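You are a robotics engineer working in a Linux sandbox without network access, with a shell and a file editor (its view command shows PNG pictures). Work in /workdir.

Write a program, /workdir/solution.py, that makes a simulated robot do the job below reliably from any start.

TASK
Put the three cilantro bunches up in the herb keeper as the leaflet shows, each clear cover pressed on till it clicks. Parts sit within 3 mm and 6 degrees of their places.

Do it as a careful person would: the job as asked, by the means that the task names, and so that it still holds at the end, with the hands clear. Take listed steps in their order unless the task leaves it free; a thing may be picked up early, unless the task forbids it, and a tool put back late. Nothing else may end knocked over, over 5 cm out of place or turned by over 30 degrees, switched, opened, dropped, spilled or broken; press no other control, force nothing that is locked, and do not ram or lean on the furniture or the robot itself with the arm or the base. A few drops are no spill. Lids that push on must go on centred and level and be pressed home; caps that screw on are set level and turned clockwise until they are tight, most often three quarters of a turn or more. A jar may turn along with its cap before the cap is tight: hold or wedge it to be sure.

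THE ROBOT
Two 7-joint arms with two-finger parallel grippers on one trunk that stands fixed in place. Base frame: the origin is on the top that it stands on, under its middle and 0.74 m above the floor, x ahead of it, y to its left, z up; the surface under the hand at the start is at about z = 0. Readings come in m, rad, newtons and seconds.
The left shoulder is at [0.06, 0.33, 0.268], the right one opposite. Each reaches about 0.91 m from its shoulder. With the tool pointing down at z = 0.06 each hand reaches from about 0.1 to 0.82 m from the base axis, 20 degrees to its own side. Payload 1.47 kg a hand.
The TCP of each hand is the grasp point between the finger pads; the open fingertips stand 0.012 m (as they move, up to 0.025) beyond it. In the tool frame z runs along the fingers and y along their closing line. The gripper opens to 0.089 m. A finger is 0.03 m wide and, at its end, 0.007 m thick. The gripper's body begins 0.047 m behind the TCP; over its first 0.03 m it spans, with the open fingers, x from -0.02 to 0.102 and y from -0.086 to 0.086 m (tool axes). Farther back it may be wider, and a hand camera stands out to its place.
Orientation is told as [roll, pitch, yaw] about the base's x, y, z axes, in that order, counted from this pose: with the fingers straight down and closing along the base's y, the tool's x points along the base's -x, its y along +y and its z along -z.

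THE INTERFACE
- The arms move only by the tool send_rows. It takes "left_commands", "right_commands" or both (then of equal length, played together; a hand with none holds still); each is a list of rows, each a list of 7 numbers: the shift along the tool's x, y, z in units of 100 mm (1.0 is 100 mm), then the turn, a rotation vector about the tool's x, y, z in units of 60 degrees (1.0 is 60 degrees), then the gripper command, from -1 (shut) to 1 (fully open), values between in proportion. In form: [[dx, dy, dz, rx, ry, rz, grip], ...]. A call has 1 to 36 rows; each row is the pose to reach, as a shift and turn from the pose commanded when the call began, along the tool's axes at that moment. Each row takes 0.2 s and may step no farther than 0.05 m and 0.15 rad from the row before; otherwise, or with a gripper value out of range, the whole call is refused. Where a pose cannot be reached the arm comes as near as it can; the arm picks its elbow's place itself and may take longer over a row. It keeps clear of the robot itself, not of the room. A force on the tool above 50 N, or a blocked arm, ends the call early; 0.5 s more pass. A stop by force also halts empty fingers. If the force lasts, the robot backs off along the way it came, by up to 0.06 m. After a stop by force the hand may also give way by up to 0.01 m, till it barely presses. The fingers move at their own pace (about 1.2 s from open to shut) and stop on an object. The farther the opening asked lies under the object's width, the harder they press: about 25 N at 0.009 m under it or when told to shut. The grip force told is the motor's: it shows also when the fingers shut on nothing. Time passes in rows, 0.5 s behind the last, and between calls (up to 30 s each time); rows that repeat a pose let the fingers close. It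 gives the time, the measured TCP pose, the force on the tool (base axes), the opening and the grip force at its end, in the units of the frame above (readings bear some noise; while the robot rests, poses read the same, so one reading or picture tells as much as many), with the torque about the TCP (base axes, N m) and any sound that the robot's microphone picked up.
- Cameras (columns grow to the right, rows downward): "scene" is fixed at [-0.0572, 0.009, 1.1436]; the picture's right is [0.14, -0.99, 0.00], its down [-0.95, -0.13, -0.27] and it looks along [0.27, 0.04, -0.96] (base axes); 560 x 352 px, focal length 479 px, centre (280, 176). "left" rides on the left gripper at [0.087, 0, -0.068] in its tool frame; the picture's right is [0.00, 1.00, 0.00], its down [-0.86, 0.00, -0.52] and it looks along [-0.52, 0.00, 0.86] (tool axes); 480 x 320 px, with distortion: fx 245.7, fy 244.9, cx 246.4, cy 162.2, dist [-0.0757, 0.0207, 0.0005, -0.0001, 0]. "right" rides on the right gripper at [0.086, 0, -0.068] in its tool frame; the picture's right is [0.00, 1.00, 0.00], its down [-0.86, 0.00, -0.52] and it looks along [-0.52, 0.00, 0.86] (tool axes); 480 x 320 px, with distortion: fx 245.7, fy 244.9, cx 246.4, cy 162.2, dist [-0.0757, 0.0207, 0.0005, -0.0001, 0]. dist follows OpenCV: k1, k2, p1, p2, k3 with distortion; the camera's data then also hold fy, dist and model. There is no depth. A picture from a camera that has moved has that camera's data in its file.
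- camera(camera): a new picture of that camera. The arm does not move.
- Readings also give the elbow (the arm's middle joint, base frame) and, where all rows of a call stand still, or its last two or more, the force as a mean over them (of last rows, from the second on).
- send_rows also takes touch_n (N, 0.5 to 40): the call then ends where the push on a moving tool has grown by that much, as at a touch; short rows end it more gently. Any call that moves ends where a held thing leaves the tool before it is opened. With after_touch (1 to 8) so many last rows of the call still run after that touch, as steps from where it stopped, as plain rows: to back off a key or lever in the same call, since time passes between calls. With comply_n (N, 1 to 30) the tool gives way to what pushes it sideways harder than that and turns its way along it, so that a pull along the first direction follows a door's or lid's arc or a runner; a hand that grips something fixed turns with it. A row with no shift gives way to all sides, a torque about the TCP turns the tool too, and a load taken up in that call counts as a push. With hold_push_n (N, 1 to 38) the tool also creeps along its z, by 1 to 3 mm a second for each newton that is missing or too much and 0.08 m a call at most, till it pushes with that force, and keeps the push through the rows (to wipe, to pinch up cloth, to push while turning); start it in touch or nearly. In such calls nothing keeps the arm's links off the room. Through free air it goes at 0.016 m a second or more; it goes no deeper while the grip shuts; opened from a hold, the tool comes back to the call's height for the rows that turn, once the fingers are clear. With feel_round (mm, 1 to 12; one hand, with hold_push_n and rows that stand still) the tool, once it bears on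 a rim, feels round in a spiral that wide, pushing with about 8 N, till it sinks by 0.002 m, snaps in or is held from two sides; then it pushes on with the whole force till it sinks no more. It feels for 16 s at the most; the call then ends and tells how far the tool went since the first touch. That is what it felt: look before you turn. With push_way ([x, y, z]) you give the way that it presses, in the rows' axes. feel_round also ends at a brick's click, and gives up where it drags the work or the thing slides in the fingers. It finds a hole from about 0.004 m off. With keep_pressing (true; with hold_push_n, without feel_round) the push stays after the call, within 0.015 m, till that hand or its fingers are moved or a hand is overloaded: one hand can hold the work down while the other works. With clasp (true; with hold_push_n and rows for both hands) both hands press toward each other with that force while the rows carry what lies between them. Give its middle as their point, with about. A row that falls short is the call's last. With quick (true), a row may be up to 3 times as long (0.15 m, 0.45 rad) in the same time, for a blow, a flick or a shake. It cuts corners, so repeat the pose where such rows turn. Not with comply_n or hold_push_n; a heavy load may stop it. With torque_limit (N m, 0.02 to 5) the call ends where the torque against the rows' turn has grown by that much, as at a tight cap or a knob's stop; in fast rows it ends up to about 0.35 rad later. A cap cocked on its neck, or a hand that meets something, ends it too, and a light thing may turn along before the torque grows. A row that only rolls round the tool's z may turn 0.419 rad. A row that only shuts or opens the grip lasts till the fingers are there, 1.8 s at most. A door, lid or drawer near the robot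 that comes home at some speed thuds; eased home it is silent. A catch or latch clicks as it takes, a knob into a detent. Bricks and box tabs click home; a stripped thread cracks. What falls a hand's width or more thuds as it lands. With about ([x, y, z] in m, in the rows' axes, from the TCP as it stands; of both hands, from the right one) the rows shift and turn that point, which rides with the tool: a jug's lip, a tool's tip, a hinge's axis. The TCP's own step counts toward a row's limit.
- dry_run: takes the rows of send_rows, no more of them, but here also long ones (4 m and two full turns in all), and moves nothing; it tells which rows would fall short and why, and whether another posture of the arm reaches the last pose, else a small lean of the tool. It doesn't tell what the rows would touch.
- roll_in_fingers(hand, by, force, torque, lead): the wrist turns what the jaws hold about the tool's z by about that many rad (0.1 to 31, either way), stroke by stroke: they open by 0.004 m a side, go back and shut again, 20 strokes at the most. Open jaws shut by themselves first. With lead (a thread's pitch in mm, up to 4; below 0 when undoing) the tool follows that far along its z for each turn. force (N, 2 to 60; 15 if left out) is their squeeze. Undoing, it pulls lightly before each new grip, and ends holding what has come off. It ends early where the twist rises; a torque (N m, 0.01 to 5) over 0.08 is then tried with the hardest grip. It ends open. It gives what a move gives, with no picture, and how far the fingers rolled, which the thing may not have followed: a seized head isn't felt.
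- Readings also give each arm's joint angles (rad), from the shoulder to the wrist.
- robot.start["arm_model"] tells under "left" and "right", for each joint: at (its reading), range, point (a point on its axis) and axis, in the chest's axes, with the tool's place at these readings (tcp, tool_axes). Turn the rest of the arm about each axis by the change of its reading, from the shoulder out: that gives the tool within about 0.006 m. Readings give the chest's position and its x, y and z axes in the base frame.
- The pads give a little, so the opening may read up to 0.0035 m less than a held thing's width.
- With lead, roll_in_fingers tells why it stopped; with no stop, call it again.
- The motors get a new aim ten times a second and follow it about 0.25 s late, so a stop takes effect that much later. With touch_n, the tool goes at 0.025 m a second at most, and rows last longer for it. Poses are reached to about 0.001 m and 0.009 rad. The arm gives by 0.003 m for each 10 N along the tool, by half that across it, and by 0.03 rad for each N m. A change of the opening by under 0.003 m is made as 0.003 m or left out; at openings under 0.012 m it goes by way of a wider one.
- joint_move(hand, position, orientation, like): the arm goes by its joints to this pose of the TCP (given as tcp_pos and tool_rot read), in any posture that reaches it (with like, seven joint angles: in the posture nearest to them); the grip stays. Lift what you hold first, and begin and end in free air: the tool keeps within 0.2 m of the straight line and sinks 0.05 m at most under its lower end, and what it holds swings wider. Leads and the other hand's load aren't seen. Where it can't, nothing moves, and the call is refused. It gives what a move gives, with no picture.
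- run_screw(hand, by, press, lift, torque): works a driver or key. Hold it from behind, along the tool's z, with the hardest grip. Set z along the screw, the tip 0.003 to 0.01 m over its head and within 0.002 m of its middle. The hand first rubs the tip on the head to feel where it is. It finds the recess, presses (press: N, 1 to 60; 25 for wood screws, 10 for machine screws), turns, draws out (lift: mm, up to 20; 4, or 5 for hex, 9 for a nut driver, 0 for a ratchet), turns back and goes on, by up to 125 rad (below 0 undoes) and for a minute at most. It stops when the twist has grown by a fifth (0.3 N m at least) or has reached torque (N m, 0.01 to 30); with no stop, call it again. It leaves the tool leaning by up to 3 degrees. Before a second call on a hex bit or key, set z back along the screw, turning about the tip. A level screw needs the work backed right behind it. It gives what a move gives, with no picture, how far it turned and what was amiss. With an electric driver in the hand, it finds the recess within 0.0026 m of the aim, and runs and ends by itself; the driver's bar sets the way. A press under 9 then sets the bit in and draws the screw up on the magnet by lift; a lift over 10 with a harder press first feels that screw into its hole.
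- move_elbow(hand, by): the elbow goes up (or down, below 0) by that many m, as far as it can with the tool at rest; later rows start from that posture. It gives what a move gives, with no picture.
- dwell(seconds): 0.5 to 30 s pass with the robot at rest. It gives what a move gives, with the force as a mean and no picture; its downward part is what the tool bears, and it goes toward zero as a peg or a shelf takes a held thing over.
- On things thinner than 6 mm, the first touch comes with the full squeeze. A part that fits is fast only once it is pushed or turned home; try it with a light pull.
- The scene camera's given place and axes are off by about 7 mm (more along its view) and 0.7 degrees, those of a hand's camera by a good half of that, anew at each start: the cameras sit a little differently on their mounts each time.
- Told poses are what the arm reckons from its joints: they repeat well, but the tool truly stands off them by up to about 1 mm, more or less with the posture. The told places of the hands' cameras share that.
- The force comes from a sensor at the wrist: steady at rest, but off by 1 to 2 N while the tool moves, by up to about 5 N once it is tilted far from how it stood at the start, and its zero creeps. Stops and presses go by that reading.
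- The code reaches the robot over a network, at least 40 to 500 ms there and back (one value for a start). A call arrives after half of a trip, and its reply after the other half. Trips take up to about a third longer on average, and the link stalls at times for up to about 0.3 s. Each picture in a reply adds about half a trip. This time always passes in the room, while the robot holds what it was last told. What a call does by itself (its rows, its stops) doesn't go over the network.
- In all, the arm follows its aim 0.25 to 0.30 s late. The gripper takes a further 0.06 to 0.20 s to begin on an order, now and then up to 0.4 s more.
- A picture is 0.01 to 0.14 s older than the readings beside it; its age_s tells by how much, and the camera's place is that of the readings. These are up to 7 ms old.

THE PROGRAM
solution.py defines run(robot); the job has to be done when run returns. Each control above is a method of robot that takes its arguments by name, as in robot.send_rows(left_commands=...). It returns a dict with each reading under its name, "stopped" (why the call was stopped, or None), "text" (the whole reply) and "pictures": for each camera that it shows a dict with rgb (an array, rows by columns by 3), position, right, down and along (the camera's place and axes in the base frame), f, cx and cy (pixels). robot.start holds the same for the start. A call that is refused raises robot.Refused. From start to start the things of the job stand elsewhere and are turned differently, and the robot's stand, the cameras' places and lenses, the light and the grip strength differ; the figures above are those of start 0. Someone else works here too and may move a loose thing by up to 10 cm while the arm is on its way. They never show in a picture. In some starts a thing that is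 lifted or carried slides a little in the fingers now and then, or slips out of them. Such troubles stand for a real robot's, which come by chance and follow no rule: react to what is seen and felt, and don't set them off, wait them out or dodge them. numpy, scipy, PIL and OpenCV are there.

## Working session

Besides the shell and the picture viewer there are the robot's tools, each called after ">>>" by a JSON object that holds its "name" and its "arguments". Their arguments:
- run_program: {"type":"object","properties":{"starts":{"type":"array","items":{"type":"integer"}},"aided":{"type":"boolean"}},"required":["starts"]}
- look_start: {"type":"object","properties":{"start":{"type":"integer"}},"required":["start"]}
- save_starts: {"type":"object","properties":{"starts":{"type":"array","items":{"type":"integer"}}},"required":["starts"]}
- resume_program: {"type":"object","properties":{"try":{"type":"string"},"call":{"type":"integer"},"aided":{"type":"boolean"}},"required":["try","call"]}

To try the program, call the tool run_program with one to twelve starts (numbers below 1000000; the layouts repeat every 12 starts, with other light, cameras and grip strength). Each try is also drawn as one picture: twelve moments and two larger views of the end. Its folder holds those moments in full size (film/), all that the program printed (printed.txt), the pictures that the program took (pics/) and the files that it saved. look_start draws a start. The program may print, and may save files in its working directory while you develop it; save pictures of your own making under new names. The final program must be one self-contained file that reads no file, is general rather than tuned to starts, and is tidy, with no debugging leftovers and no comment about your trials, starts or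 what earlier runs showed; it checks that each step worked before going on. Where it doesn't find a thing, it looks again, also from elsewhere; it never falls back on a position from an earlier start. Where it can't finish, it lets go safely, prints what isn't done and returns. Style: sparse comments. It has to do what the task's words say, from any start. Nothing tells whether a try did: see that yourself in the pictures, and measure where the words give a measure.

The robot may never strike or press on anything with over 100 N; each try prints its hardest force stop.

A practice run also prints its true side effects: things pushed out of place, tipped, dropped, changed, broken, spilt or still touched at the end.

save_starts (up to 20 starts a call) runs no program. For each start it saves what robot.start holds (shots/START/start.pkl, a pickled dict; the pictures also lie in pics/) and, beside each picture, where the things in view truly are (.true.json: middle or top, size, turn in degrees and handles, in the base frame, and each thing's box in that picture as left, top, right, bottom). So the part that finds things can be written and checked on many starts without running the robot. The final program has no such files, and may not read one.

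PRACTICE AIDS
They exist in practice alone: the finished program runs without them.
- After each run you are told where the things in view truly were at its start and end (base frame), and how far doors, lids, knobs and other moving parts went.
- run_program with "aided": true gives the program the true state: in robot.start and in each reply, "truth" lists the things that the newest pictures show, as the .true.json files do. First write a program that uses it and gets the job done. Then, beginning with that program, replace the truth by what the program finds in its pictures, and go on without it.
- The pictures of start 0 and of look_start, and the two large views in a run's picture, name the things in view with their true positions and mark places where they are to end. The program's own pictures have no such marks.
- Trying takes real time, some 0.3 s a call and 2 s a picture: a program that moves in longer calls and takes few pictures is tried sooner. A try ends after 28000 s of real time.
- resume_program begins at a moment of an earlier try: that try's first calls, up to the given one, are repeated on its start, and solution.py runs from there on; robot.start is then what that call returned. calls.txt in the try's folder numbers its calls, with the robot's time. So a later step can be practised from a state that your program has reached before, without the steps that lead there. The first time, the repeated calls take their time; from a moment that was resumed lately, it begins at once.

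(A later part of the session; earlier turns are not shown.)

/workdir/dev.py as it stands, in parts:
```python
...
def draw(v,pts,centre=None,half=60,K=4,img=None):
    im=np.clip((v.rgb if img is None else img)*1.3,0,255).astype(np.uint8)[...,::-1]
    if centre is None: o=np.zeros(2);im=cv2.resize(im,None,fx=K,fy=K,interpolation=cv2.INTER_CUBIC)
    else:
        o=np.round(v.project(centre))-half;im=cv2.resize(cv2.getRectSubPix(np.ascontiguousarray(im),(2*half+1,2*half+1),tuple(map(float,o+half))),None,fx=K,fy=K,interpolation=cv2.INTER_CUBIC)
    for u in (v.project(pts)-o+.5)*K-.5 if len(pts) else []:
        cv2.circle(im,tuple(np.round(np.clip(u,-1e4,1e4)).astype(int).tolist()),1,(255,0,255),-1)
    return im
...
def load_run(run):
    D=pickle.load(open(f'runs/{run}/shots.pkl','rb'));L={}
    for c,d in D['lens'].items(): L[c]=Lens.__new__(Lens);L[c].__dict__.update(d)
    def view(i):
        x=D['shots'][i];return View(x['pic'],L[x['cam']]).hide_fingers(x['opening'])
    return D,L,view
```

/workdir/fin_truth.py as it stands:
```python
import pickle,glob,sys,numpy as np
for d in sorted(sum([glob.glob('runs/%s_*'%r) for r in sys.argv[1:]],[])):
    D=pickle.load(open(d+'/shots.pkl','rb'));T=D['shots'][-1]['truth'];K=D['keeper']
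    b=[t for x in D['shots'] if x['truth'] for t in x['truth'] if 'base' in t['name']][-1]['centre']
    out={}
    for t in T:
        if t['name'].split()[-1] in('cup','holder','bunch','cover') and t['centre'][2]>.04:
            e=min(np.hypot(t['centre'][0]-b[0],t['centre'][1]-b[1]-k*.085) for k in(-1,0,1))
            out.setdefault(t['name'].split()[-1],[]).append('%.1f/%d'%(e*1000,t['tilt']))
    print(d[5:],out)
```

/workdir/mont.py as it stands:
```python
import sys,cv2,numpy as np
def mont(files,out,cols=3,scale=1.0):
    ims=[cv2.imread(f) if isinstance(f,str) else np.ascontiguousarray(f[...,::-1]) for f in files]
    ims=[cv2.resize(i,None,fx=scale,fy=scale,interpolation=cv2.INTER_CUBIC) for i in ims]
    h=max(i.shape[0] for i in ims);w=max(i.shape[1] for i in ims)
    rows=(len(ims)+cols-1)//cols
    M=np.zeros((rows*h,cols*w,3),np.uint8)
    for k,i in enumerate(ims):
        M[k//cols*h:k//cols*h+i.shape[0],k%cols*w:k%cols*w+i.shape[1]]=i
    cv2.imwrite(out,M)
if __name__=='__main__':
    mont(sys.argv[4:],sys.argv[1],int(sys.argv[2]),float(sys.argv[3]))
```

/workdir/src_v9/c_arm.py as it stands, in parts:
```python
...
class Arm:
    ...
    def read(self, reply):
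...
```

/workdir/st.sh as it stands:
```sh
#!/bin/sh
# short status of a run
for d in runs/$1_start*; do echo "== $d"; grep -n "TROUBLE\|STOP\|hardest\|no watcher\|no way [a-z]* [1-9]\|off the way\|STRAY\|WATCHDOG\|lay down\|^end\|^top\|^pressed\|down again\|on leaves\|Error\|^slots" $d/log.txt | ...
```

>>> {"name": "run_program", "arguments": {"starts": [248,249,250,251,252,253,254,255], "aided": true}}

```text
start 248: the program ran to its end; ended at 966 s after 450 calls; force stops 0; side effects: none; picture: runs/035_start248/film.png
truly, at the start (base frame, m): keeper cup middle [0.24, 0.03, 0.026], turned 177.0 degrees; stem holder middle [0.36, 0.105, 0.028], turned 98.0 degrees; cilantro bunch middle [0.292, -0.289, 0.03], turned -90.0 degrees; keeper cup middle [0.222, 0.238, 0.039], turned 63.0 degrees; stem holder middle [0.385, 0.212, 0.028], turned -14.0 degrees; cilantro bunch middle [0.292, -0.364, 0.03], turned -90.0 degrees; keeper cup middle [0.266, 0.422, 0.026], turned -41.0 degrees; stem holder middle [0.427, 0.357, 0.024], turned 91.0 degrees; cilantro bunch middle [0.292, -0.439, 0.03], turned -90.0 degrees; clear cover middle [0.496, -0.14, 0.028], turned 52.0 degrees; clear cover middle [0.432, -0.352, 0.038], turned 166.0 degrees; clear cover middle [0.45, -0.454, 0.066], turned -90.0 degrees; glass lid middle [0.38, 0.73, 0.2], turned -86.0 degrees; herb keeper base middle [0.35, -0.074, 0.016], turned -90.0 degrees; herb keeper leaflet middle [0.601, 0.198, 0.133], turned -78.0 degrees; ladle middle [0.625, 0.67, 0.204], turned 94.0 degrees
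truly, at the end (base frame, m): keeper cup middle [0.35, -0.074, 0.043], turned -155.0 degrees; stem holder middle [0.351, -0.074, 0.064], turned 104.0 degrees; cilantro bunch middle [0.349, 0.01, 0.09], turned 32.0 degrees; keeper cup middle [0.351, -0.159, 0.043], turned 93.0 degrees; stem holder middle [0.351, -0.159, 0.064], turned -15.0 degrees; cilantro bunch middle [0.35, -0.073, 0.09], turned 44.0 degrees; keeper cup middle [0.35, 0.011, 0.043], turned -115.0 degrees; stem holder middle [0.35, 0.011, 0.064], turned -165.0 degrees; cilantro bunch middle [0.35, -0.16, 0.09], turned 56.0 degrees; clear cover middle [0.351, -0.159, 0.118], turned 98.0 degrees; clear cover middle [0.35, -0.074, 0.118], turned 80.0 degrees; clear cover middle [0.35, 0.011, 0.118], turned -104.0 degrees; herb board middle [0.345, -0.364, 0.011], turned -90.0 degrees; cup board middle [0.309, 0.222, 0.005], turned -93.0 degrees
truly, parts that move: top right island unit drawer slides from 0 (shut) to 475 (open) mm: 0 at the start, 0 to 0 on the way, 0 at the end
Done: all three covers clicked.

start 249: the program ran to its end; ended at 1034 s after 491 calls; force stops 0; side effects: none; picture: runs/035_start249/film.png
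truly, at the start (base frame, m): keeper cup middle [0.254, 0.137, 0.039], turned -88.0 degrees; stem holder middle [0.398, 0.114, 0.028], turned 32.0 degrees; cilantro bunch middle [0.3, -0.306, 0.03], turned -92.0 degrees; keeper cup middle [0.23, 0.209, 0.039], turned -176.0 degrees; stem holder middle [0.344, 0.23, 0.028], turned 152.0 degrees; cilantro bunch middle [0.297, -0.381, 0.03], turned -92.0 degrees; keeper cup middle [0.205, 0.311, 0.039], turned 169.0 degrees; stem holder middle [0.37, 0.346, 0.028], turned -78.0 degrees; cilantro bunch middle [0.294, -0.455, 0.03], turned -92.0 degrees; clear cover middle [0.428, -0.269, 0.038], turned -7.0 degrees; clear cover middle [0.42, -0.36, 0.038], turned -109.0 degrees; clear cover middle [0.484, -0.47, 0.038], turned -32.0 degrees; herb keeper leaflet middle [0.605, 0.159, 0.133], turned -82.0 degrees; cup board middle [0.306, 0.229, 0.005], turned -88.0 degrees; herb keeper base middle [0.35, -0.074, 0.016], turned -90.0 degrees; ladle middle [0.625, 0.67, 0.204], turned 94.0 degrees
truly, at the end (base frame, m): keeper cup middle [0.35, -0.159, 0.043], turned -88.0 degrees; stem holder middle [0.351, -0.074, 0.064], turned 31.0 degrees; cilantro bunch middle [0.349, -0.159, 0.09], turned 57.0 degrees; keeper cup middle [0.351, -0.074, 0.043], turned -176.0 degrees; stem holder middle [0.35, 0.012, 0.064], turned 144.0 degrees; cilantro bunch middle [0.35, -0.073, 0.09], turned 161.0 degrees; keeper cup middle [0.35, 0.012, 0.043], turned 151.0 degrees; stem holder middle [0.35, -0.159, 0.064], turned -66.0 degrees; cilantro bunch middle [0.352, 0.012, 0.09], turned 47.0 degrees; clear cover middle [0.35, -0.159, 0.118], turned -5.0 degrees; clear cover middle [0.351, -0.074, 0.118], turned -8.0 degrees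; clear cover middle [0.35, 0.012, 0.118], turned 140.0 degrees; herb board middle [0.35, -0.383, 0.011], turned -92.0 degrees; cup board middle [0.306, 0.229, 0.005], turned -88.0 degrees
Done: all three covers clicked.

start 250: the program ran to its end; ended at 1103 s after 552 calls; force stops 0; side effects: none; picture: runs/035_start250/film.png
truly, at the start (base frame, m): keeper cup middle [0.155, 0.063, 0.026], turned 74.0 degrees; stem holder middle [0.414, 0.121, 0.028], turned 124.0 degrees; cilantro bunch middle [0.292, -0.289, 0.03], turned -90.0 degrees; keeper cup middle [0.285, 0.227, 0.039], turned 155.0 degrees; stem holder middle [0.291, 0.121, 0.028], turned -115.0 degrees; cilantro bunch middle [0.292, -0.364, 0.03], turned -90.0 degrees; keeper cup middle [0.269, 0.395, 0.026], turned 12.0 degrees; stem holder middle [0.404, 0.324, 0.028], turned 18.0 degrees; cilantro bunch middle [0.292, -0.439, 0.03], turned -90.0 degrees; clear cover middle [0.465, -0.233, 0.038], turned -177.0 degrees; clear cover middle [0.478, -0.391, 0.038], turned -139.0 degrees; clear cover middle [0.47, -0.478, 0.038], turned 48.0 degrees; herb keeper base middle [0.35, -0.074, 0.016], turned -90.0 degrees; cup board middle [0.311, 0.216, 0.005], turned -89.0 degrees; herb keeper leaflet middle [0.611, 0.083, 0.133], turned -100.0 degrees
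truly, at the end (base frame, m): keeper cup middle [0.351, 0.012, 0.043], turned 105.0 degrees; stem holder middle [0.351, -0.159, 0.064], turned 117.0 degrees; cilantro bunch middle [0.35, -0.074, 0.09], turned 53.0 degrees; keeper cup middle [0.351, -0.159, 0.043], turned 155.0 degrees; stem holder middle [0.35, 0.011, 0.064], turned -124.0 degrees; cilantro bunch middle [0.352, 0.013, 0.09], turned 25.0 degrees; keeper cup middle [0.349, -0.073, 0.043], turned -165.0 degrees; stem holder middle [0.349, -0.073, 0.064], turned 15.0 degrees; cilantro bunch middle [0.35, -0.158, 0.09], turned 59.0 degrees; clear cover middle [0.349, -0.073, 0.118], turned -169.0 degrees; clear cover middle [0.351, 0.012, 0.118], turned 151.0 degrees; clear cover middle [0.351, -0.159, 0.118], turned -101.0 degrees; herb board middle [0.345, -0.364, 0.011], turned -90.0 degrees; cup board middle [0.311, 0.216, 0.005], turned -89.0 degrees
truly, parts that move: top right island unit drawer slides from 0 (shut) to 475 (open) mm: 0 at the start, 0 to 0 on the way, 0 at the end; second right island unit drawer slides from 0 (shut) to 475 (open) mm: 0 at the start, 0 to 0 on the way, 0 at the end
Done: all three covers clicked.

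start 251: the program ran to its end; ended at 1107 s after 516 calls; force stops 0; side effects: none; picture: runs/035_start251/film.png
truly, at the start (base frame, m): keeper cup middle [0.272, 0.11, 0.039], turned 11.0 degrees; stem holder middle [0.389, 0.108, 0.028], turned -59.0 degrees; cilantro bunch middle [0.292, -0.289, 0.03], turned -90.0 degrees; keeper cup middle [0.217, 0.192, 0.039], turned -110.0 degrees; stem holder middle [0.374, 0.376, 0.024], turned 22.0 degrees; cilantro bunch middle [0.292, -0.364, 0.03], turned -90.0 degrees; keeper cup middle [0.26, 0.416, 0.026], turned 167.0 degrees; stem holder middle [0.345, 0.295, 0.028], turned 89.0 degrees; cilantro bunch middle [0.292, -0.439, 0.03], turned -90.0 degrees; clear cover middle [0.465, -0.262, 0.038], turned 147.0 degrees; clear cover middle [0.438, -0.382, 0.038], turned -174.0 degrees; clear cover middle [0.472, -0.479, 0.038], turned -45.0 degrees; herb keeper base middle [0.35, -0.074, 0.016], turned -90.0 degrees; cup board middle [0.319, 0.228, 0.005], turned -91.0 degrees; herb keeper leaflet middle [0.608, 0.129, 0.133], turned -83.0 degrees; herb board middle [0.345, -0.364, 0.011], turned -90.0 degrees
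truly, at the end (base frame, m): keeper cup middle [0.35, -0.074, 0.043], turned 44.0 degrees; stem holder middle [0.35, -0.158, 0.064], turned -76.0 degrees; cilantro bunch middle [0.348, -0.157, 0.09], turned 68.0 degrees; keeper cup middle [0.35, -0.158, 0.043], turned -119.0 degrees; stem holder middle [0.35, 0.012, 0.064], turned -153.0 degrees; cilantro bunch middle [0.352, -0.075, 0.09], turned 59.0 degrees; keeper cup middle [0.35, 0.011, 0.043], turned 18.0 degrees; stem holder middle [0.35, -0.074, 0.064], turned 93.0 degrees; cilantro bunch middle [0.351, 0.012, 0.09], turned 34.0 degrees; clear cover middle [0.35, -0.074, 0.118], turned -54.0 degrees; clear cover middle [0.35, -0.158, 0.118], turned 41.0 degrees; clear cover middle [0.35, 0.011, 0.118], turned 87.0 degrees; herb board middle [0.345, -0.364, 0.011], turned -90.0 degrees; cup board middle [0.319, 0.228, 0.005], turned -91.0 degrees
truly, parts that move: top right island unit drawer slides from 0 (shut) to 475 (open) mm: 0 at the start, 0 to 0 on the way, 0 at the end; second right island unit drawer slides from 0 (shut) to 475 (open) mm: 0 at the start, 0 to 0 on the way, 0 at the end
Done: all three covers clicked.

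start 252: the program ran to its end; ended at 920 s after 450 calls; force stops 0; side effects: none; picture: runs/035_start252/film.png
truly, at the start (base frame, m): stem holder middle [0.34, 0.258, 0.028], turned 169.0 degrees; cilantro bunch middle [0.242, -0.189, 0.03], turned -90.0 degrees; keeper cup middle [0.21, 0.326, 0.039], turned -90.0 degrees; stem holder middle [0.317, 0.349, 0.028], turned 136.0 degrees; cilantro bunch middle [0.242, -0.264, 0.03], turned -90.0 degrees; keeper cup middle [0.192, 0.437, 0.039], turned 96.0 degrees; stem holder middle [0.312, 0.477, 0.023], turned 22.0 degrees; cilantro bunch middle [0.242, -0.339, 0.03], turned -90.0 degrees; clear cover middle [0.399, -0.08, 0.028], turned -125.0 degrees; clear cover middle [0.388, -0.171, 0.038], turned -177.0 degrees; clear cover middle [0.371, -0.371, 0.038], turned -159.0 degrees; herb keeper base middle [0.3, 0.026, 0.016], turned -90.0 degrees; herb keeper leaflet middle [0.557, 0.289, 0.133], turned -96.0 degrees; cup board middle [0.265, 0.326, 0.005], turned -90.0 degrees; herb board middle [0.295, -0.264, 0.011], turned -90.0 degrees
truly, at the end (base frame, m): keeper cup middle [0.299, 0.026, 0.043], turned -1.0 degrees; stem holder middle [0.301, -0.059, 0.064], turned 168.0 degrees; cilantro bunch middle [0.299, 0.111, 0.09], turned 58.0 degrees; keeper cup middle [0.3, 0.111, 0.043], turned -91.0 degrees; stem holder middle [0.299, 0.026, 0.064], turned 138.0 degrees; cilantro bunch middle [0.298, 0.026, 0.09], turned 78.0 degrees; keeper cup middle [0.301, -0.059, 0.043], turned 25.0 degrees; stem holder middle [0.301, 0.111, 0.064], turned 164.0 degrees; cilantro bunch middle [0.3, -0.059, 0.09], turned 91.0 degrees; clear cover middle [0.299, 0.026, 0.118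], turned 5.0 degrees; clear cover middle [0.301, -0.059, 0.118], turned -64.0 degrees; clear cover middle [0.3, 0.111, 0.118], turned -71.0 degrees; cup board middle [0.265, 0.326, 0.005], turned -90.0 degrees; herb board middle [0.295, -0.264, 0.011], turned -90.0 degrees; herb keeper leaflet middle [0.557, 0.289, 0.133], turned -96.0 degrees
Done: all three covers clicked.

start 253: the program ran to its end; ended at 907 s after 468 calls; force stops 0; side effects: none; picture: runs/035_start253/film.png
truly, at the start (base frame, m): keeper cup middle [0.236, 0.124, 0.039], turned -21.0 degrees; stem holder middle [0.325, 0.099, 0.028], turned 97.0 degrees; cilantro bunch middle [0.3, -0.298, 0.03], turned -90.0 degrees; keeper cup middle [0.26, 0.216, 0.039], turned -93.0 degrees; stem holder middle [0.396, 0.175, 0.028], turned -18.0 degrees; cilantro bunch middle [0.3, -0.373, 0.03], turned -90.0 degrees; stem holder middle [0.414, 0.277, 0.028], turned -21.0 degrees; cilantro bunch middle [0.3, -0.448, 0.03], turned -90.0 degrees; clear cover middle [0.408, -0.287, 0.038], turned 163.0 degrees; clear cover middle [0.45, -0.164, 0.028], turned 89.0 degrees; clear cover middle [0.448, -0.503, 0.037], turned 177.0 degrees; herb keeper base middle [0.35, -0.074, 0.016], turned -90.0 degrees; herb keeper leaflet middle [0.603, 0.149, 0.133], turned -82.0 degrees; cup board middle [0.315, 0.213, 0.005], turned -93.0 degrees; herb board middle [0.353, -0.373, 0.011], turned -90.0 degrees
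truly, at the end (base frame, m): keeper cup middle [0.35, -0.074, 0.043], turned -21.0 degrees; stem holder middle [0.351, -0.159, 0.064], turned 69.0 degrees; cilantro bunch middle [0.351, -0.074, 0.09], turned 36.0 degrees; keeper cup middle [0.351, -0.159, 0.043], turned -82.0 degrees; stem holder middle [0.35, -0.073, 0.064], turned -20.0 degrees; cilantro bunch middle [0.352, -0.158, 0.09], turned 50.0 degrees; keeper cup middle [0.35, 0.012, 0.043], turned 149.0 degrees; stem holder middle [0.351, 0.012, 0.064], turned -19.0 degrees; cilantro bunch middle [0.35, 0.012, 0.09], turned 41.0 degrees; clear cover middle [0.351, -0.159, 0.118], turned 69.0 degrees; clear cover middle [0.35, -0.074, 0.118], turned -21.0 degrees; clear cover middle [0.35, 0.012, 0.118], turned 9.0 degrees; herb board middle [0.353, -0.373, 0.011], turned -90.0 degrees; cup board middle [0.315, 0.213, 0.005], turned -93.0 degrees
truly, parts that move: top right island unit drawer slides from 0 (shut) to 475 (open) mm: 0 at the start, 0 to 0 on the way, 0 at the end
Done: all three covers clicked.

start 254: the program ran to its end; ended at 998 s after 493 calls; force stops 0; side effects: none; picture: runs/035_start254/film.png
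truly, at the start (base frame, m): keeper cup middle [0.227, 0.188, 0.039], turned -113.0 degrees; stem holder middle [0.21, 0.425, 0.024], turned 175.0 degrees; cilantro bunch middle [0.245, -0.26, 0.03], turned -93.0 degrees; keeper cup middle [0.21, 0.276, 0.039], turned -90.0 degrees; stem holder middle [0.289, 0.314, 0.028], turned -16.0 degrees; cilantro bunch middle [0.242, -0.335, 0.03], turned -93.0 degrees; keeper cup middle [0.42, 0.394, 0.026], turned 87.0 degrees; stem holder middle [0.296, 0.387, 0.028], turned -172.0 degrees; cilantro bunch middle [0.239, -0.41, 0.03], turned -93.0 degrees; clear cover middle [0.413, -0.12, 0.028], turned 47.0 degrees; clear cover middle [0.428, -0.314, 0.038], turned 169.0 degrees; clear cover middle [0.422, -0.418, 0.038], turned 62.0 degrees; herb keeper leaflet middle [0.536, 0.225, 0.133], turned -96.0 degrees; glass lid middle [0.33, 0.78, 0.2], turned -86.0 degrees; herb keeper base middle [0.3, -0.024, 0.016], turned -90.0 degrees; ladle middle [0.575, 0.72, 0.204], turned 94.0 degrees
truly, at the end (base frame, m): keeper cup middle [0.301, -0.109, 0.043], turned 126.0 degrees; stem holder middle [0.301, 0.061, 0.064], turned -28.0 degrees; cilantro bunch middle [0.301, -0.023, 0.09], turned 79.0 degrees; keeper cup middle [0.301, -0.024, 0.043], turned -121.0 degrees; stem holder middle [0.301, -0.11, 0.064], turned -46.0 degrees; cilantro bunch middle [0.3, -0.109, 0.09], turned 40.0 degrees; keeper cup middle [0.301, 0.062, 0.043], turned 9.0 degrees; stem holder middle [0.301, -0.024, 0.064], turned 168.0 degrees; cilantro bunch middle [0.303, 0.06, 0.09], turned 62.0 degrees; clear cover middle [0.301, -0.024, 0.118], turned -10.0 degrees; clear cover middle [0.301, -0.109, 0.118], turned -59.0 degrees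; clear cover middle [0.301, 0.062, 0.118], turned 121.0 degrees; herb board middle [0.295, -0.337, 0.011], turned -93.0 degrees; cup board middle [0.265, 0.276, 0.005], turned -90.0 degrees; herb keeper leaflet middle [0.536, 0.225, 0.133], turned -96.0 degrees
truly, parts that move: second right island unit drawer slides from 0 (shut) to 475 (open) mm: 0 at the start, 0 to 0 on the way, 0 at the end
Done: all three covers clicked.

start 255: the program ran to its end; ended at 1036 s after 524 calls; force stops 0; side effects: none; picture: runs/035_start255/film.png
truly, at the start (base frame, m): keeper cup middle [0.211, 0.153, 0.039], turned 24.0 degrees; stem holder middle [0.338, 0.185, 0.028], turned -122.0 degrees; cilantro bunch middle [0.292, -0.289, 0.03], turned -90.0 degrees; keeper cup middle [0.248, 0.253, 0.039], turned -76.0 degrees; stem holder middle [0.414, 0.255, 0.028], turned -92.0 degrees; cilantro bunch middle [0.292, -0.364, 0.03], turned -90.0 degrees; keeper cup middle [0.27, 0.33, 0.039], turned -94.0 degrees; stem holder middle [0.428, 0.321, 0.028], turned -3.0 degrees; cilantro bunch middle [0.292, -0.439, 0.03], turned -90.0 degrees; clear cover middle [0.25, -0.175, 0.028], turned 46.0 degrees; clear cover middle [0.445, -0.231, 0.037], turned 145.0 degrees; clear cover middle [0.42, -0.462, 0.038], turned -54.0 degrees; herb keeper base middle [0.35, -0.074, 0.016], turned -90.0 degrees; glass lid middle [0.38, 0.73, 0.2], turned -86.0 degrees; herb keeper leaflet middle [0.619, 0.103, 0.133], turned -84.0 degrees; cup board middle [0.319, 0.237, 0.005], turned -94.0 degrees
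truly, at the end (base frame, m): keeper cup middle [0.35, -0.158, 0.043], turned 24.0 degrees; stem holder middle [0.35, -0.158, 0.064], turned -118.0 degrees; cilantro bunch middle [0.35, 0.013, 0.09], turned 29.0 degrees; keeper cup middle [0.35, 0.011, 0.043], turned -158.0 degrees; stem holder middle [0.35, -0.073, 0.064], turned -93.0 degrees; cilantro bunch middle [0.349, -0.072, 0.09], turned 56.0 degrees; keeper cup middle [0.351, -0.073, 0.043], turned 166.0 degrees; stem holder middle [0.35, 0.011, 0.064], turned -15.0 degrees; cilantro bunch middle [0.35, -0.157, 0.09], turned 40.0 degrees; clear cover middle [0.35, -0.158, 0.118], turned -74.0 degrees; clear cover middle [0.351, -0.073, 0.118], turned -49.0 degrees; clear cover middle [0.35, 0.011, 0.118], turned -9.0 degrees; herb board middle [0.345, -0.364, 0.011], turned -90.0 degrees; cup board middle [0.319, 0.237, 0.005], turned -94.0 degrees
Done: all three covers clicked.
```

```bash
cd /workdir; ./st.sh 035 200 | grep -v "it sank and bears"; python3 fin_truth.py 035
```

```text
== runs/035_start248
228:lay down [0.2, 0.01, 0.028] [1.0, 0.0, 0.0]
663:slots [4, 4, 4]
666:end cpu 85.6834 MB 299 t 966.3
== runs/035_start249
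375:lay down [0.2, -0.17, 0.0035] [0.0, 0.0, 1.0]
450:TROUBLE the bunch is not in its place [0.3498, 0.0117, 0.08]
472:slots [2, 2, 2]
712:top cover [0.4, 0.4, 1.5]
716:pressed [1.6, 1.8, 0.2]
772:slots [4, 4, 4]
775:end cpu 110.446 MB 304 t 1033.9
== runs/035_start250
192:lay down [0.28, 0.25, 0.038] [1.0, 0.0, 0.0]
274:lay down [0.28, 0.25, 0.038] [1.0, 0.0, 0.0]
488:lay down [0.58, -0.37, 0.0035] [0.0, 0.0, 1.0]
827:slots [4, 4, 4]
830:end cpu 107.5419 MB 320 t 1103.2
== runs/035_start251
212:lay down [0.28, 0.167, 0.038] [1.0, 0.0, 0.0]
401:lay down [0.58, -0.353, 0.0035] [0.0, 0.0, 1.0]
555:TROUBLE the bunch could not be gripped [0.2805, -0.2895, 0.0285]
702:down again [-0.6, -1.5, 2.4] [-1.1, 0.5, 1.1]
764:slots [4, 4, 4]
767:end cpu 93.2737 MB 316 t 1107.1
== runs/035_start252
172:down again [2.8, -0.5, -0.0] [-9.1, 6.0, 10.9]
212:no way right 2
231:down again [0.1, -1.2, 1.1] [-1.0, 0.3, 0.3]
597:down again [-0.1, -2.1, 1.6] [1.8, -0.3, 1.5]
658:slots [4, 4, 4]
661:end cpu 97.1602 MB 295 t 920.1
== runs/035_start253
182:  STOP call 111 send_rows stopped in row 11 (left hand): the held thing left the tool; the commanded pose is now the measured one [0.469, -0.616, -0.173, 2.698, -0.192, 1.581, -0.117] [-0.463, -0.
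183:TROUBLE the cup slipped out of the fingers [0.2172, 0.3187, 0.1639]
568:top cover [0.3, 0.4, 1.6]
572:pressed [1.8, 2.2, 0.6]
680:top cover [0.6421, 0.1616, 0.3249]
682:slots [4, 4, 4]
685:end cpu 95.3841 MB 303 t 906.6
== runs/035_start254
108:  STRAY [2.1, 0.5, -1.5, 2.1, -0.2, 1.4, 2.0] [1.2, 1.4, -2.7, 2.0, 0.6, 2.4, 2.3] [1.7, 1.1, -2.7, 2.1, 0.5, 2.1, 2.7]
109:off the way right 1
138:down again [-6.8, -0.5, 2.4] [-0.1, -0.1, 0.6]
243:lay down [0.3, 0.195, 0.038] [1.0, 0.0, 0.0]
627:down again [4.6, 2.3, 3.7] [-0.9, 0.3, 1.8]
633:top cover [-0.5, 0.7, 1.5]
637:pressed [-0.1, 2.0, 0.1]
725:top cover [0.7, 0.6, 1.6]
729:pressed [2.8, 2.8, 0.2]
744:slots [4, 4, 4]
747:end cpu 94.7722 MB 303 t 998.1
== runs/035_start255
415:TROUBLE the bunch does not go into its place None
420:lay down [0.57, -0.29, 0.021] [1.0, 0.0, 0.0]
441:slots [2, 2, 2]
675:top cover [0.3, -0.3, 1.5]
679:pressed [0.6, 3.0, 0.3]
776:slots [4, 4, 4]
779:end cpu 98.7465 MB 307 t 1036.1
035_start248 {'cup': ['0.0/0', '1.0/0', '0.0/0'], 'holder': ['1.0/0', '1.0/0', '0.0/0'], 'bunch': ['1.4/3', '1.0/4', '1.0/0'], 'cover': ['1.0/0', '0.0/0', '0.0/0']}
035_start249 {'cup': ['0.0/0', '1.0/0', '1.0/0'], 'holder': ['1.0/0', '1.0/0', '0.0/0'], 'bunch': ['1.0/3', '1.0/4', '2.2/0'], 'cover': ['0.0/0', '1.0/0', '1.0/0']}
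035_start250 {'cup': ['1.4/0', '1.0/0', '1.4/0'], 'holder': ['1.0/0', '0.0/0', '1.4/0'], 'bunch': ['0.0/0', '2.8/3', '1.0/3'], 'cover': ['1.4/0', '1.4/0', '1.0/0']}
035_start251 {'cup': ['0.0/0', '1.0/0', '0.0/0'], 'holder': ['1.0/0', '1.0/0', '0.0/0'], 'bunch': ['2.8/0', '2.2/0', '1.4/0'], 'cover': ['0.0/0', '1.0/0', '0.0/0']}
035_start252 {'cup': ['1.0/0', '0.0/0', '1.0/0'], 'holder': ['1.0/0', '1.0/0', '1.0/0'], 'bunch': ['1.0/3', '2.0/3', '0.0/3'], 'cover': ['1.0/0', '1.0/0', '0.0/0']}
035_start253 {'cup': ['0.0/0', '1.0/0', '1.0/0'], 'holder': ['1.0/0', '1.0/0', '1.4/0'], 'bunch': ['1.0/0', '2.2/3', '1.0/3'], 'cover': ['1.0/0', '0.0/0', '1.0/0']}
035_start254 {'cup': ['1.0/0', '1.0/0', '1.4/0'], 'holder': ['1.0/0', '1.4/0', '1.0/0'], 'bunch': ['1.4/3', '0.0/4', '3.2/0'], 'cover': ['1.0/0', '1.0/0', '1.4/0']}
035_start255 {'cup': ['1.0/0', '0.0/0', '1.4/0'], 'holder': ['1.0/0', '1.0/0', '0.0/0'], 'bunch': ['2.0/3', '2.2/0', '2.0/3'], 'cover': ['1.0/0', '1.4/0', '0.0/0']}
```

```bash
cd /workdir; sed -n '420,500p' runs/035_start249/log.txt | grep -v "^way\|^travel\|no way\|^confirm\|  pic" | cut -c1-200; echo; sed -n '350,445p' runs/035_start255/log.txt | grep -v "^way\|^travel\|no way\|^confirm"| cut -c1-200
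```

```text
loose bu(287,-380,29|90|0.80) bu(283,-455,29|89|0.81) co(430,-307,38|90|0.65) co(200,-170,3|0|0.66) bu(290,-305,29|90|0.76) co(376,-265,37|90|0.76) cpu 53
  snap 6
take right bunch [0.2867, -0.3801, 0.0289] [0.999, -0.0443, 0.0064] grip [-0.0097, 0.0, 0.0103] [-0.9659, 0.0, -0.2588] costs 0.2083 0.6523 R [-0.2524, 0.0112, -0.9676] [-0.9666, 0.0429, 0.2526]
   TRUE before bunch [0.297, -0.381, 0.03] tilt 90 est-true [-0.4, 0.5, -1.1] 89.8
at part [0.5211, 0.1624, 0.0316] [-0.4, -0.1, 0.9]
shut 0.0112 9.3 [-0.6, 0.0, 0.5]
lifted 0.0112 9.4 [-0.2, 0.0, 0.2]
  MOVED call 248 joint_move keeper cup [0.35, -0.16, 0.043] 0
put 0 1.8323 [-0.7399, 0.6209, -0.2588] [0.1983, -0.1664, -0.9659]
watcher [0.6186, 0.6624, 0.4226] 0.23 across 0.9986 sight 0.0182 behind 1.0
stems -3.1105 -4.0 0.014 0.0
hold [0.0, 0.0, 0.0] 0.0
   TRUE held bunch [0.334, 0.024, 0.191] tilt 63 est-true [15.8, -12.1, 7.9] 0.3
base from here [1.2, -0.5, -2.1, -0.1] 0.675
down [-0.1432, 0.2348, -0.0385] [-1.6, 0.0, -0.5]
  MOVED call 255 send_rows cilantro bunch [0.133, 0.058, 0.02] 90
  NOTE call 255 heard: thud
lean [-0.0003, -0.0044, 1.0] -0.0021 -0.0087
TROUBLE the bunch is not in its place [0.3498, 0.0117, 0.08]
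base from here [0.1152, -0.4269, -0.7734, -0.4056] 0.8004
identify bunch [0.1282, 0.0617, 0.0258] [0.9295, -0.3512, 0.113] 2 0.471 met 0.5532 0.5 1.0
loose bu(283,-455,29|89|0.81) co(430,-307,38|90|0.65) bu(290,-305,29|90|0.76) co(376,-265,37|90|0.76) co(200,-171,4|0|0.64) bu(128,62,26|84|0.55) cpu 66
   TRUE put stem holder [0.35, 0.011, 0.064] tilt 0 est-true [-0.3, 0.4, -0.3] 0.3
seated stem holder 0.8183 0.7586 [-0.0001, -0.0004, -0.0003] [0.0027, -0.0037, 1.0]
   TRUE put stem holder [0.35, -0.074, 0.064] tilt 0 est-true [0.3, 0.4, -0.1] 0.3
seated stem holder 0.8182 0.7384 [0.0005, -0.0003, -0.0001] [0.0014, -0.0042, 1.0]
   TRUE put stem holder [0.35, -0.16, 0.064] tilt 0 est-true [0.1, -0.1, 0.0] 0.4
seated stem holder 0.7834 0.7201 [0.0002, -0.0018, 0.0] [0.0029, 0.0056, 1.0]
slots [2, 2, 2]
loose co(200,-171,4|0|0.64) bu(128,62,26|84|0.55) bu(282,-455,30|87|0.81) co(429,-308,38|90|0.73) bu(289,-305,30|89|0.69) co(376,-265,38|91|0.68) cpu 67
loose co(200,-171,4|0|0.64) bu(282,-455,30|87|0.81) co(429,-308,38|90|0.73) bu(289,-305,30|89|0.69) co(376,-265,38|91|0.68) bu(124,61,20|88|0.56) cpu 67

shut 0.0112 6.8 [1.0, 0.6, 0.5]
lifted 0.0112 6.7 [0.4, 0.1, 0.2]
put 0 1.6786 [-0.6209, 0.7399, -0.2588] [0.1664, -0.1983, -0.9659]
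watcher [0.6186, 0.6624, 0.4226] 0.23 across 0.9921 sight 0.0188 behind 1.0
  pic 64 call 227
  pic 65 call 228
stems 12.7703 2.0 -0.006 0.002
hold [1.4, -1.6, -7.1] 2.2026
   TRUE held bunch [0.352, 0.011, 0.199] tilt 1 est-true [-0.4, -0.2, -7.0] 2.2
put 0 1.6306 [-0.7471, 0.6268, -0.2215] [0.1695, -0.1426, -0.9752]
watcher [0.6186, 0.6624, 0.4226] 0.23 across 0.9985 sight 0.0246 behind 1.0
  pic 66 call 232
  pic 67 call 233
stems 12.6689 0.0 -0.012 0.0
hold [0.0, -0.0, -9.5] 0.0082
   TRUE held bunch [0.351, 0.012, 0.206] tilt 1 est-true [-0.5, 0.3, -16.6] 0.3
put 0 1.6089 [-0.747, 0.6267, -0.2216] [0.1696, -0.1427, -0.9751]
watcher [0.6186, 0.6624, 0.4226] 0.23 across 0.9986 sight 0.0329 behind 1.0
  pic 68 call 237
  pic 69 call 238
stems 12.2563 0.0 -0.01 0.0
hold [0.0, -0.0, -9.6] 0.0204
   TRUE held bunch [0.35, 0.011, 0.215] tilt 1 est-true [0.5, 0.7, -25.7] 0.3
put 0 1.6165 [-0.747, 0.6267, -0.222] [0.1698, -0.143, -0.975]
watcher [0.6186, 0.6624, 0.4226] 0.23 across 0.9985 sight 0.0417 behind 1.0
  pic 70 call 242
  pic 71 call 243
stems 11.1258 0.0 -0.012 0.0
hold [0.0, -0.0, -10.1] 0.0361
   TRUE held bunch [0.351, 0.011, 0.225] tilt 1 est-true [-0.4, 0.8, -36.2] 0.3
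put 0 0.6259 [-0.7469, 0.6266, -0.2226] [0.1703, -0.1434, -0.9749]
watcher [0.6186, 0.6624, 0.4226] 0.23 across 0.9985 sight 0.051 behind 1.0
  pic 72 call 247
  pic 73 call 248
stems 9.6428 0.0 -0.012 0.0
hold [0.2, -0.1, -10.1] 0.5646
   TRUE held bunch [0.35, 0.011, 0.235] tilt 1 est-true [0.2, 0.6, -46.0] 0.4
TROUBLE the bunch does not go into its place None
lay down [0.57, -0.29, 0.021] [1.0, 0.0, 0.0]
  MOVED call 257 send_rows cilantro bunch [0.626, -0.29, 0.017] 84
  MOVED call 258 send_rows cilantro bunch [0.628, -0.29, 0.02] 90
  pic 74 call 262
  pic 75 call 265
  pic 76 call 267
base from here [-0.0209, 0.4416, -0.5547, -0.9838] 0.8052
loose co(380,-493,37|90|0.79) co(474,-185,36|90|0.58) bu(283,-363,28|90|0.78) bu(283,-288,29|90|0.79) bu(570,-290,21|90|0.00) co(213,-138,27|89|0.61) cpu 47
   TRUE put stem holder [0.35, 0.012, 0.064] tilt 0 est-true [0.1, 1.4, -0.6] 0.4
seated stem holder 0.7883 0.6938 [-0.0004, 0.0014, -0.0006] [0.0067, 0.001, 1.0]
   TRUE put stem holder [0.35, -0.073, 0.064] tilt 0 est-true [0.4, 1.2, -0.7] 0.6
seated stem holder 0.795 0.709 [-0.0003, 0.0012, -0.0007] [-0.0071, -0.0075, 0.9999]
   TRUE put stem holder [0.35, -0.158, 0.064] tilt 0 est-true [0.4, 0.4, -1.0] 0.6
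seated stem holder 0.7383 0.7576 [-0.0005, 0.0004, -0.001] [-0.0053, -0.008, 1.0]
slots [2, 2, 2]
  pic 77 call 269
```

```bash
cd /workdir; cat held.py | head -40; cat > t3.py <<'EOF'
exec(open('dev.py').read())
ims=[]
for run,ids in (('035_start255',(65,67,73)),):
    D,L,view=load_run(run)
    for i in ids:
        v=view(i);t=[t for t in D['shots'][i]['truth'] if 'bunch' in t['name'] and t['centre'][2]>.1][0];c=np.array(t['centre'])-.04*Z
        ims+=[draw(v,[],c,70,3),draw(v,[],c,70,3,np.dstack([v.green*190]*3))]
D,L,view=load_run('035_start249')
ids=[i for i,x in enumerate(D['shots']) if 248<x['call']<254];print(ids,[D['shots'][i]['call'] for i in ids])
for i in ids:
    v=view(i);ims.append(draw(v,[],np.array([.35,.011,.18]),105,2)[:423,:423]);ims[-1]=cv2.resize(ims[-1],(423,423))
cv2.imwrite('v/a.png',np.vstack([np.hstack(ims[:4]),np.hstack(ims[4:8])]))
EOF
python3 t3.py
```

```text
exec(open('dev.py').read())
import re
NAMES={'cup':'keeper cup','stem holder':'stem holder','bunch':'cilantro bunch','cover':'clear cover'}
def cases(runs,kinds):
    for run in runs:
        D,L,view=load_run(run);pics=[];grip=None
        for l in open(f'runs/{run}/log.txt'):
            m=re.match(r'take (\w+) ([a-z ]+) \[.*grip (\[.*?\]) (\[.*?\])',l)
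            if m: grip=(m[1],Part(KN[m[2]],np.array(eval(m[3])),np.array(eval(m[4]))))
            if l.startswith('put '): pics=[]
            m=re.match(r'  pic (\d+)',l)
            if m: pics.append(int(m[1]))
            if l.startswith('held fits') and grip:
                side,h=grip;grip=None
                if h.kind.name not in kinds: continue
                x=D['shots'][pics[0]];arms={c:fake_arm(c,x['q'][c],x['openings'][c]) for c in SIDES}
                v0=view(pics[0]);g=Part(h.kind,v0.p+v0.R@h.centre,v0.R@h.axis);views=[]
                j=Job.__new__(Job);j.left,j.right=arms['left'],arms['right']
                for i in pics:
                    x=D['shots'][i];a=arms[x['cam']];a.lens=L[x['cam']];a.picture=lambda x=x:x['pic'];views.append(j.view(a,g.centre))
                T=[t for t in x['truth'] if t['name']==NAMES[h.kind.name]];t=min(T,key=lambda t:norm(g.centre-t['centre']))
                yield run,pics,g,views,t
def err(p,t,R): return '%s t%.1f'%(np.round((p.at((p.kind.low+p.kind.high)/2)-t['centre'])@R*1000,1),np.degrees(angle_between(p.axis,Z)))
RUNS=[f'019_start{s}' for s in (0,3,4,6,8,9,10,11)]
[70, 71] [251, 252]
```

View /workdir/v/a.png

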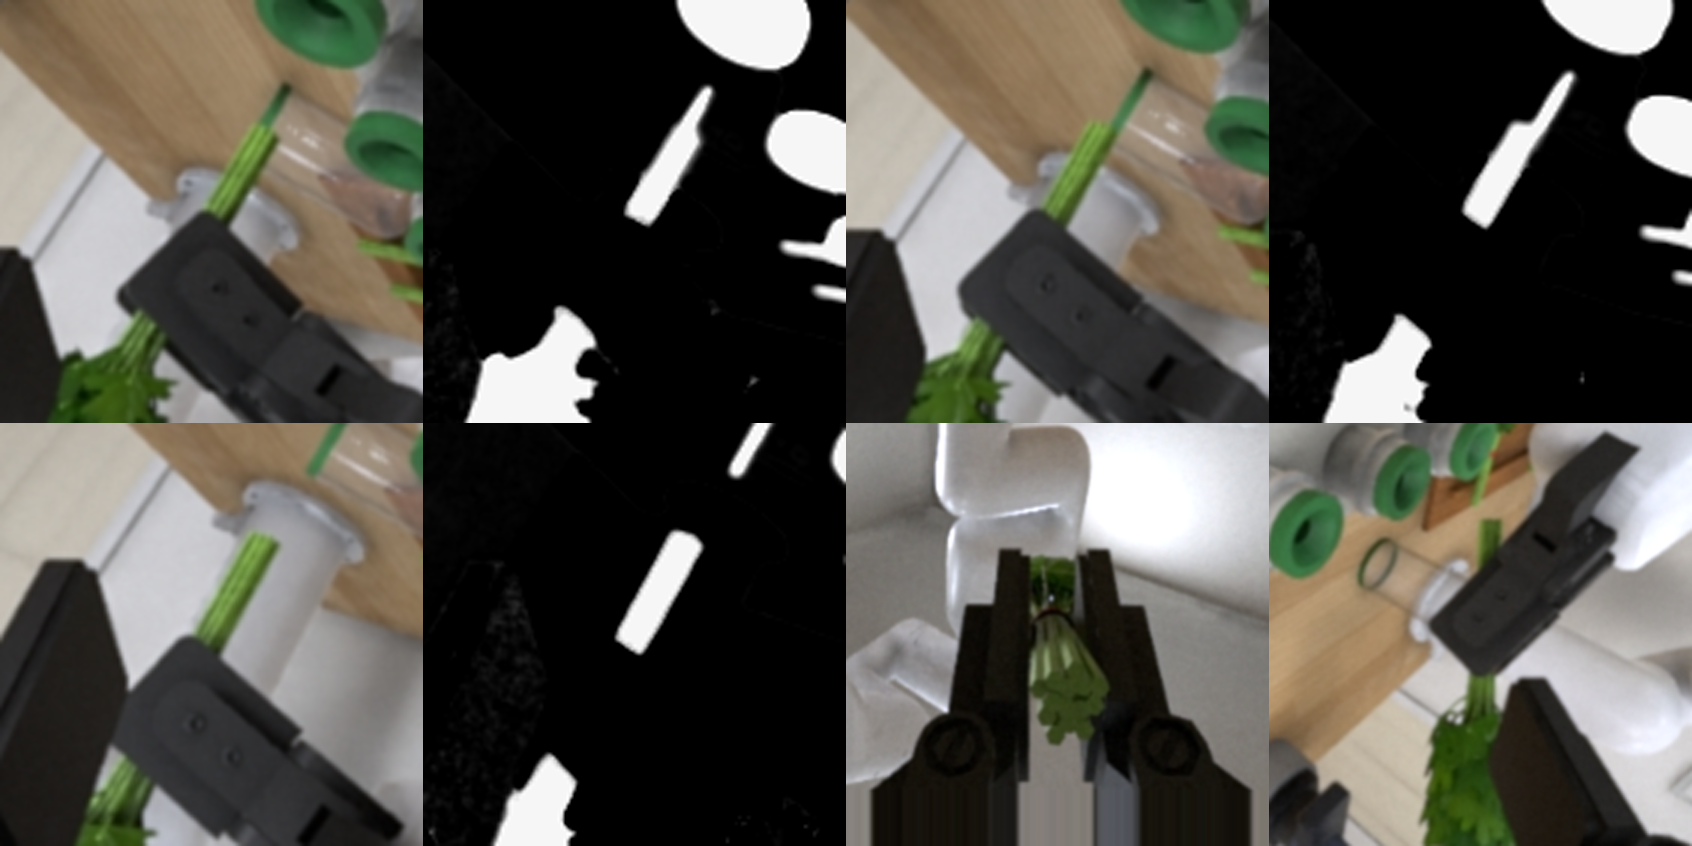

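```bash
cd /workdir; grep -n "pic \|^down\|TRUE leaning\|snap" runs/035_start250/log.txt | tail -42 | head -24 | cut -c1-120; sed -n '1,3p' runs/035_start250/calls.txt | cut -c1-200; cat exp1.py | head -30; grep -h "^stems" runs/03[2-5]_start*/log.txt | awk '{print int($2)}' | sort -n | uniq -c | tr '\n' ';'
```

```text
663:  pic 123 call 427
666:  pic 124 call 429
669:  pic 125 call 432
675:  pic 126 call 434
678:  pic 127 call 437
681:  pic 128 call 439
684:  snap 11
688:  pic 129 call 443
700:  pic 130 call 455
701:  pic 131 call 456
707:   TRUE leaning bunch [0.347, 0.013, 0.09] tilt 7 est-true [-0.4, 1.2, -0.3] 6.9
708:down [0.4, -0.2, 1.3] [0.2, -0.1, 0.1]
710:  NOTE call 462 heard: snap
711:push 20 {} [0.3528, 0.0131, 0.1589] [-2.6, -1.6, 19.7] heard: snap
716:  pic 132 call 468
719:  pic 133 call 471
722:  pic 134 call 473
727:  pic 135 call 476
730:  pic 136 call 478
733:  pic 137 call 480
736:  snap 12
740:  pic 138 call 485
757:  pic 139 call 495
758:  pic 140 call 496
1 1.4 s send_rows
2 2.4 s send_rows
3 4.1 s joint_move
import numpy as np
from scipy.spatial.transform import Rotation
DOWN = np.diag([-1.0, 1.0, -1.0])
def run(robot):
    R=Rotation.from_euler("xyz", robot.start["right_tool_rot"]).as_matrix() @ DOWN
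    up=np.array([0,0,1.])@R
    def go(dz,o,n=1):
        r=robot.send_rows(right_commands=[[*map(float,up*dz*10*k/n),0,0,0,2*o/0.089-1] for k in range(1,n+1)])
        return r['right_opening'],r['right_grasp_force']
    for o in ASKS:
        go(0,0.018);a=go(0,o)
        b=go(0.03,o,3)
        r=robot.camera(camera='right');T=r['truth'];T=T['things'] if isinstance(T,dict) else T
        print(o,a,b,[(t['centre'],t['tilt']) for t in T if 'bunch' in t['name']][0])
        go(-0.03,o,3)
    go(0,0.03);go(0.08,0.03,3)
      1 -3;      1 3;      1 5;      1 6;      4 7;     10 8;     13 9;     26 10;     37 11;     15 12;      1 13;
```

```bash
cd /workdir; cat > solution.py <<'EOF'
import numpy as np
from scipy.spatial.transform import Rotation
DOWN = np.diag([-1.0, 1.0, -1.0])
def run(robot):
    R=Rotation.from_euler("xyz", robot.start["right_tool_rot"]).as_matrix() @ DOWN
    at=np.zeros(3);g=2*0.046/0.0888-1;p0=np.array(robot.start['right_tcp_pos'])
    def state(r):
        T=r['truth'];T=T['things'] if isinstance(T,dict) else T
        out=[]
        for n in ('bunch','holder','cup','cover'):
            t=[t for t in T if n in t['name'] and abs(t['centre'][0]-.35)<.03 and abs(t['centre'][1]-.011)<.03]
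            if t: t=t[0];out.append('%s(%d,%d|%d)'%(n[:3],round((t['centre'][0]-.35)*1000),round((t['centre'][1]-.011)*1000),t['tilt']))
        return ' '.join(out)+' F%s'%r['right_contact_force']
    def go(pts):
        nonlocal at
        pts=np.array(pts)/1000
        for i in range(0,len(pts),36):
            P=pts[i:i+36];r=robot.send_rows(right_commands=[[*map(float,(p-at)@R*10),0,0,0,g] for p in P]);at=P[-1]
            if r['stopped']: print('STOP',r['stopped'])
        return r
    def spiral(r0,turns,n,a0):
        t=np.linspace(0,1,n);a=a0+2*np.pi*turns*t;r=r0*(1-t)
        return np.c_[r*np.cos(a),r*np.sin(a),0*t]
    print('start',state(robot.start))
    rng=np.random.default_rng(0)
    for r0,turns,n in [(10,3,36),(10,3,72),(12,4,72),(8,3,36)]:
        for k in range(4):
            a=rng.uniform(0,6.28);d=np.array([np.cos(a),np.sin(a),0])
            go(np.linspace(at*1000,15*d,5));s0=state(go(np.linspace(15*d,7*d,4)))
            s=state(go(np.vstack([spiral(r0,turns,n,a)])))
            print(r0,turns,n,'|',s0[:14],'->',s)
EOF
```

```text
(no output)
```

>>> {"name": "resume_program", "arguments": {"try": "035_start250", "call": 459, "aided": true}}

```text
start 250: the program ran to its end; ended at 1138 s after 56 calls; force stops 0; side effects: keeper cover1 is still touched; picture: runs/036_start250/film.png
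truly, at the start (base frame, m): keeper cup middle [0.155, 0.063, 0.026], turned 74.0 degrees; stem holder middle [0.414, 0.121, 0.028], turned 124.0 degrees; cilantro bunch middle [0.292, -0.289, 0.03], turned -90.0 degrees; keeper cup middle [0.285, 0.227, 0.039], turned 155.0 degrees; stem holder middle [0.291, 0.121, 0.028], turned -115.0 degrees; cilantro bunch middle [0.292, -0.364, 0.03], turned -90.0 degrees; keeper cup middle [0.269, 0.395, 0.026], turned 12.0 degrees; stem holder middle [0.404, 0.324, 0.028], turned 18.0 degrees; cilantro bunch middle [0.292, -0.439, 0.03], turned -90.0 degrees; clear cover middle [0.465, -0.233, 0.038], turned -177.0 degrees; clear cover middle [0.478, -0.391, 0.038], turned -139.0 degrees; clear cover middle [0.47, -0.478, 0.038], turned 48.0 degrees; herb keeper base middle [0.35, -0.074, 0.016], turned -90.0 degrees; cup board middle [0.311, 0.216, 0.005], turned -89.0 degrees; herb keeper leaflet middle [0.611, 0.083, 0.133], turned -100.0 degrees
truly, at the end (base frame, m): keeper cup middle [0.351, 0.011, 0.043], turned 104.0 degrees; stem holder middle [0.35, -0.159, 0.064], turned 117.0 degrees; cilantro bunch middle [0.352, -0.073, 0.09], turned 53.0 degrees; keeper cup middle [0.35, -0.159, 0.043], turned 155.0 degrees; stem holder middle [0.35, 0.011, 0.064], turned -158.0 degrees; cilantro bunch middle [0.35, 0.009, 0.09], turned -8.0 degrees; keeper cup middle [0.35, -0.075, 0.043], turned -165.0 degrees; stem holder middle [0.351, -0.075, 0.064], turned 16.0 degrees; cilantro bunch middle [0.35, -0.155, 0.09], turned 57.0 degrees; clear cover middle [0.46, -0.233, 0.037], turned 180.0 degrees; clear cover middle [0.351, 0.011, 0.163], turned 151.0 degrees; clear cover middle [0.473, -0.473, 0.037], turned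 58.0 degrees; herb keeper base middle [0.35, -0.074, 0.016], turned -90.0 degrees; cup board middle [0.311, 0.216, 0.005], turned -89.0 degrees; herb keeper leaflet middle [0.611, 0.083, 0.133], turned -100.0 degrees; herb board middle [0.345, -0.364, 0.011], turned -90.0 degrees
start bun(0,0|4) hol(1,-1|0) cup(1,0|0) cov(0,0|0) F[0.1, 0.0, -1.4]
10 3 36 | bun(-2,-4|7) h -> bun(1,0|0) hol(0,0|0) cup(1,0|0) cov(-1,0|0) F[0.2, -0.3, -1.1]
10 3 36 | bun(0,4|7) hol -> bun(1,-1|0) hol(1,-1|0) cup(1,0|0) cov(0,0|0) F[0.0, 0.0, -1.4]
10 3 36 | bun(4,1|7) hol -> bun(1,-2|0) hol(1,-1|0) cup(1,0|0) cov(0,0|0) F[0.1, 0.0, -1.2]
10 3 36 | bun(5,0|7) hol -> bun(1,-2|0) hol(0,-1|0) cup(1,0|0) cov(0,0|0) F[0.1, 0.0, -1.2]
10 3 72 | bun(2,-4|6) ho -> bun(0,-2|0) hol(0,0|0) cup(1,0|0) cov(1,0|0) F[-0.2, 0.0, -1.3]
10 3 72 | bun(4,-2|6) ho -> bun(1,-2|0) hol(0,-1|0) cup(1,0|0) cov(0,-1|0) F[0.2, -0.1, -1.4]
10 3 72 | bun(-3,-2|7) h -> bun(0,0|0) hol(0,0|0) cup(1,0|0) cov(0,0|0) F[0.2, -0.2, -1.4]
10 3 72 | bun(0,-4|7) ho -> bun(1,-1|0) hol(0,0|0) cup(1,0|0) cov(0,0|0) F[0.2, -0.2, -1.3]
12 4 72 | bun(-4,-1|7) h -> bun(1,-2|0) hol(1,0|0) cup(1,0|0) cov(0,1|0) F[0.3, 0.0, -1.4]
12 4 72 | bun(4,-1|6) ho -> bun(1,-2|0) hol(0,0|0) cup(1,0|0) cov(0,0|0) F[0.0, -0.1, -1.6]
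12 4 72 | bun(2,-4|7) ho -> bun(1,-1|0) hol(1,0|0) cup(1,0|0) cov(0,0|0) F[0.0, -0.2, -1.4]
12 4 72 | bun(4,0|7) hol -> bun(1,-2|0) hol(0,0|0) cup(1,0|0) cov(0,0|0) F[0.1, -0.2, -1.5]
8 3 36 | bun(2,-3|6) ho -> bun(-1,0|0) hol(0,0|0) cup(1,0|0) cov(1,0|0) F[0.2, -0.1, -1.5]
8 3 36 | bun(4,1|7) hol -> bun(-1,-1|0) hol(0,0|0) cup(1,0|0) cov(0,0|0) F[0.0, -0.3, -1.3]
8 3 36 | bun(0,-4|7) ho -> bun(0,1|0) hol(1,1|0) cup(1,0|0) cov(0,1|0) F[0.1, -0.1, -1.3]
8 3 36 | bun(2,4|7) hol -> bun(0,-2|0) hol(0,0|0) cup(1,0|0) cov(1,0|0) F[-0.1, -0.3, -1.4]
```

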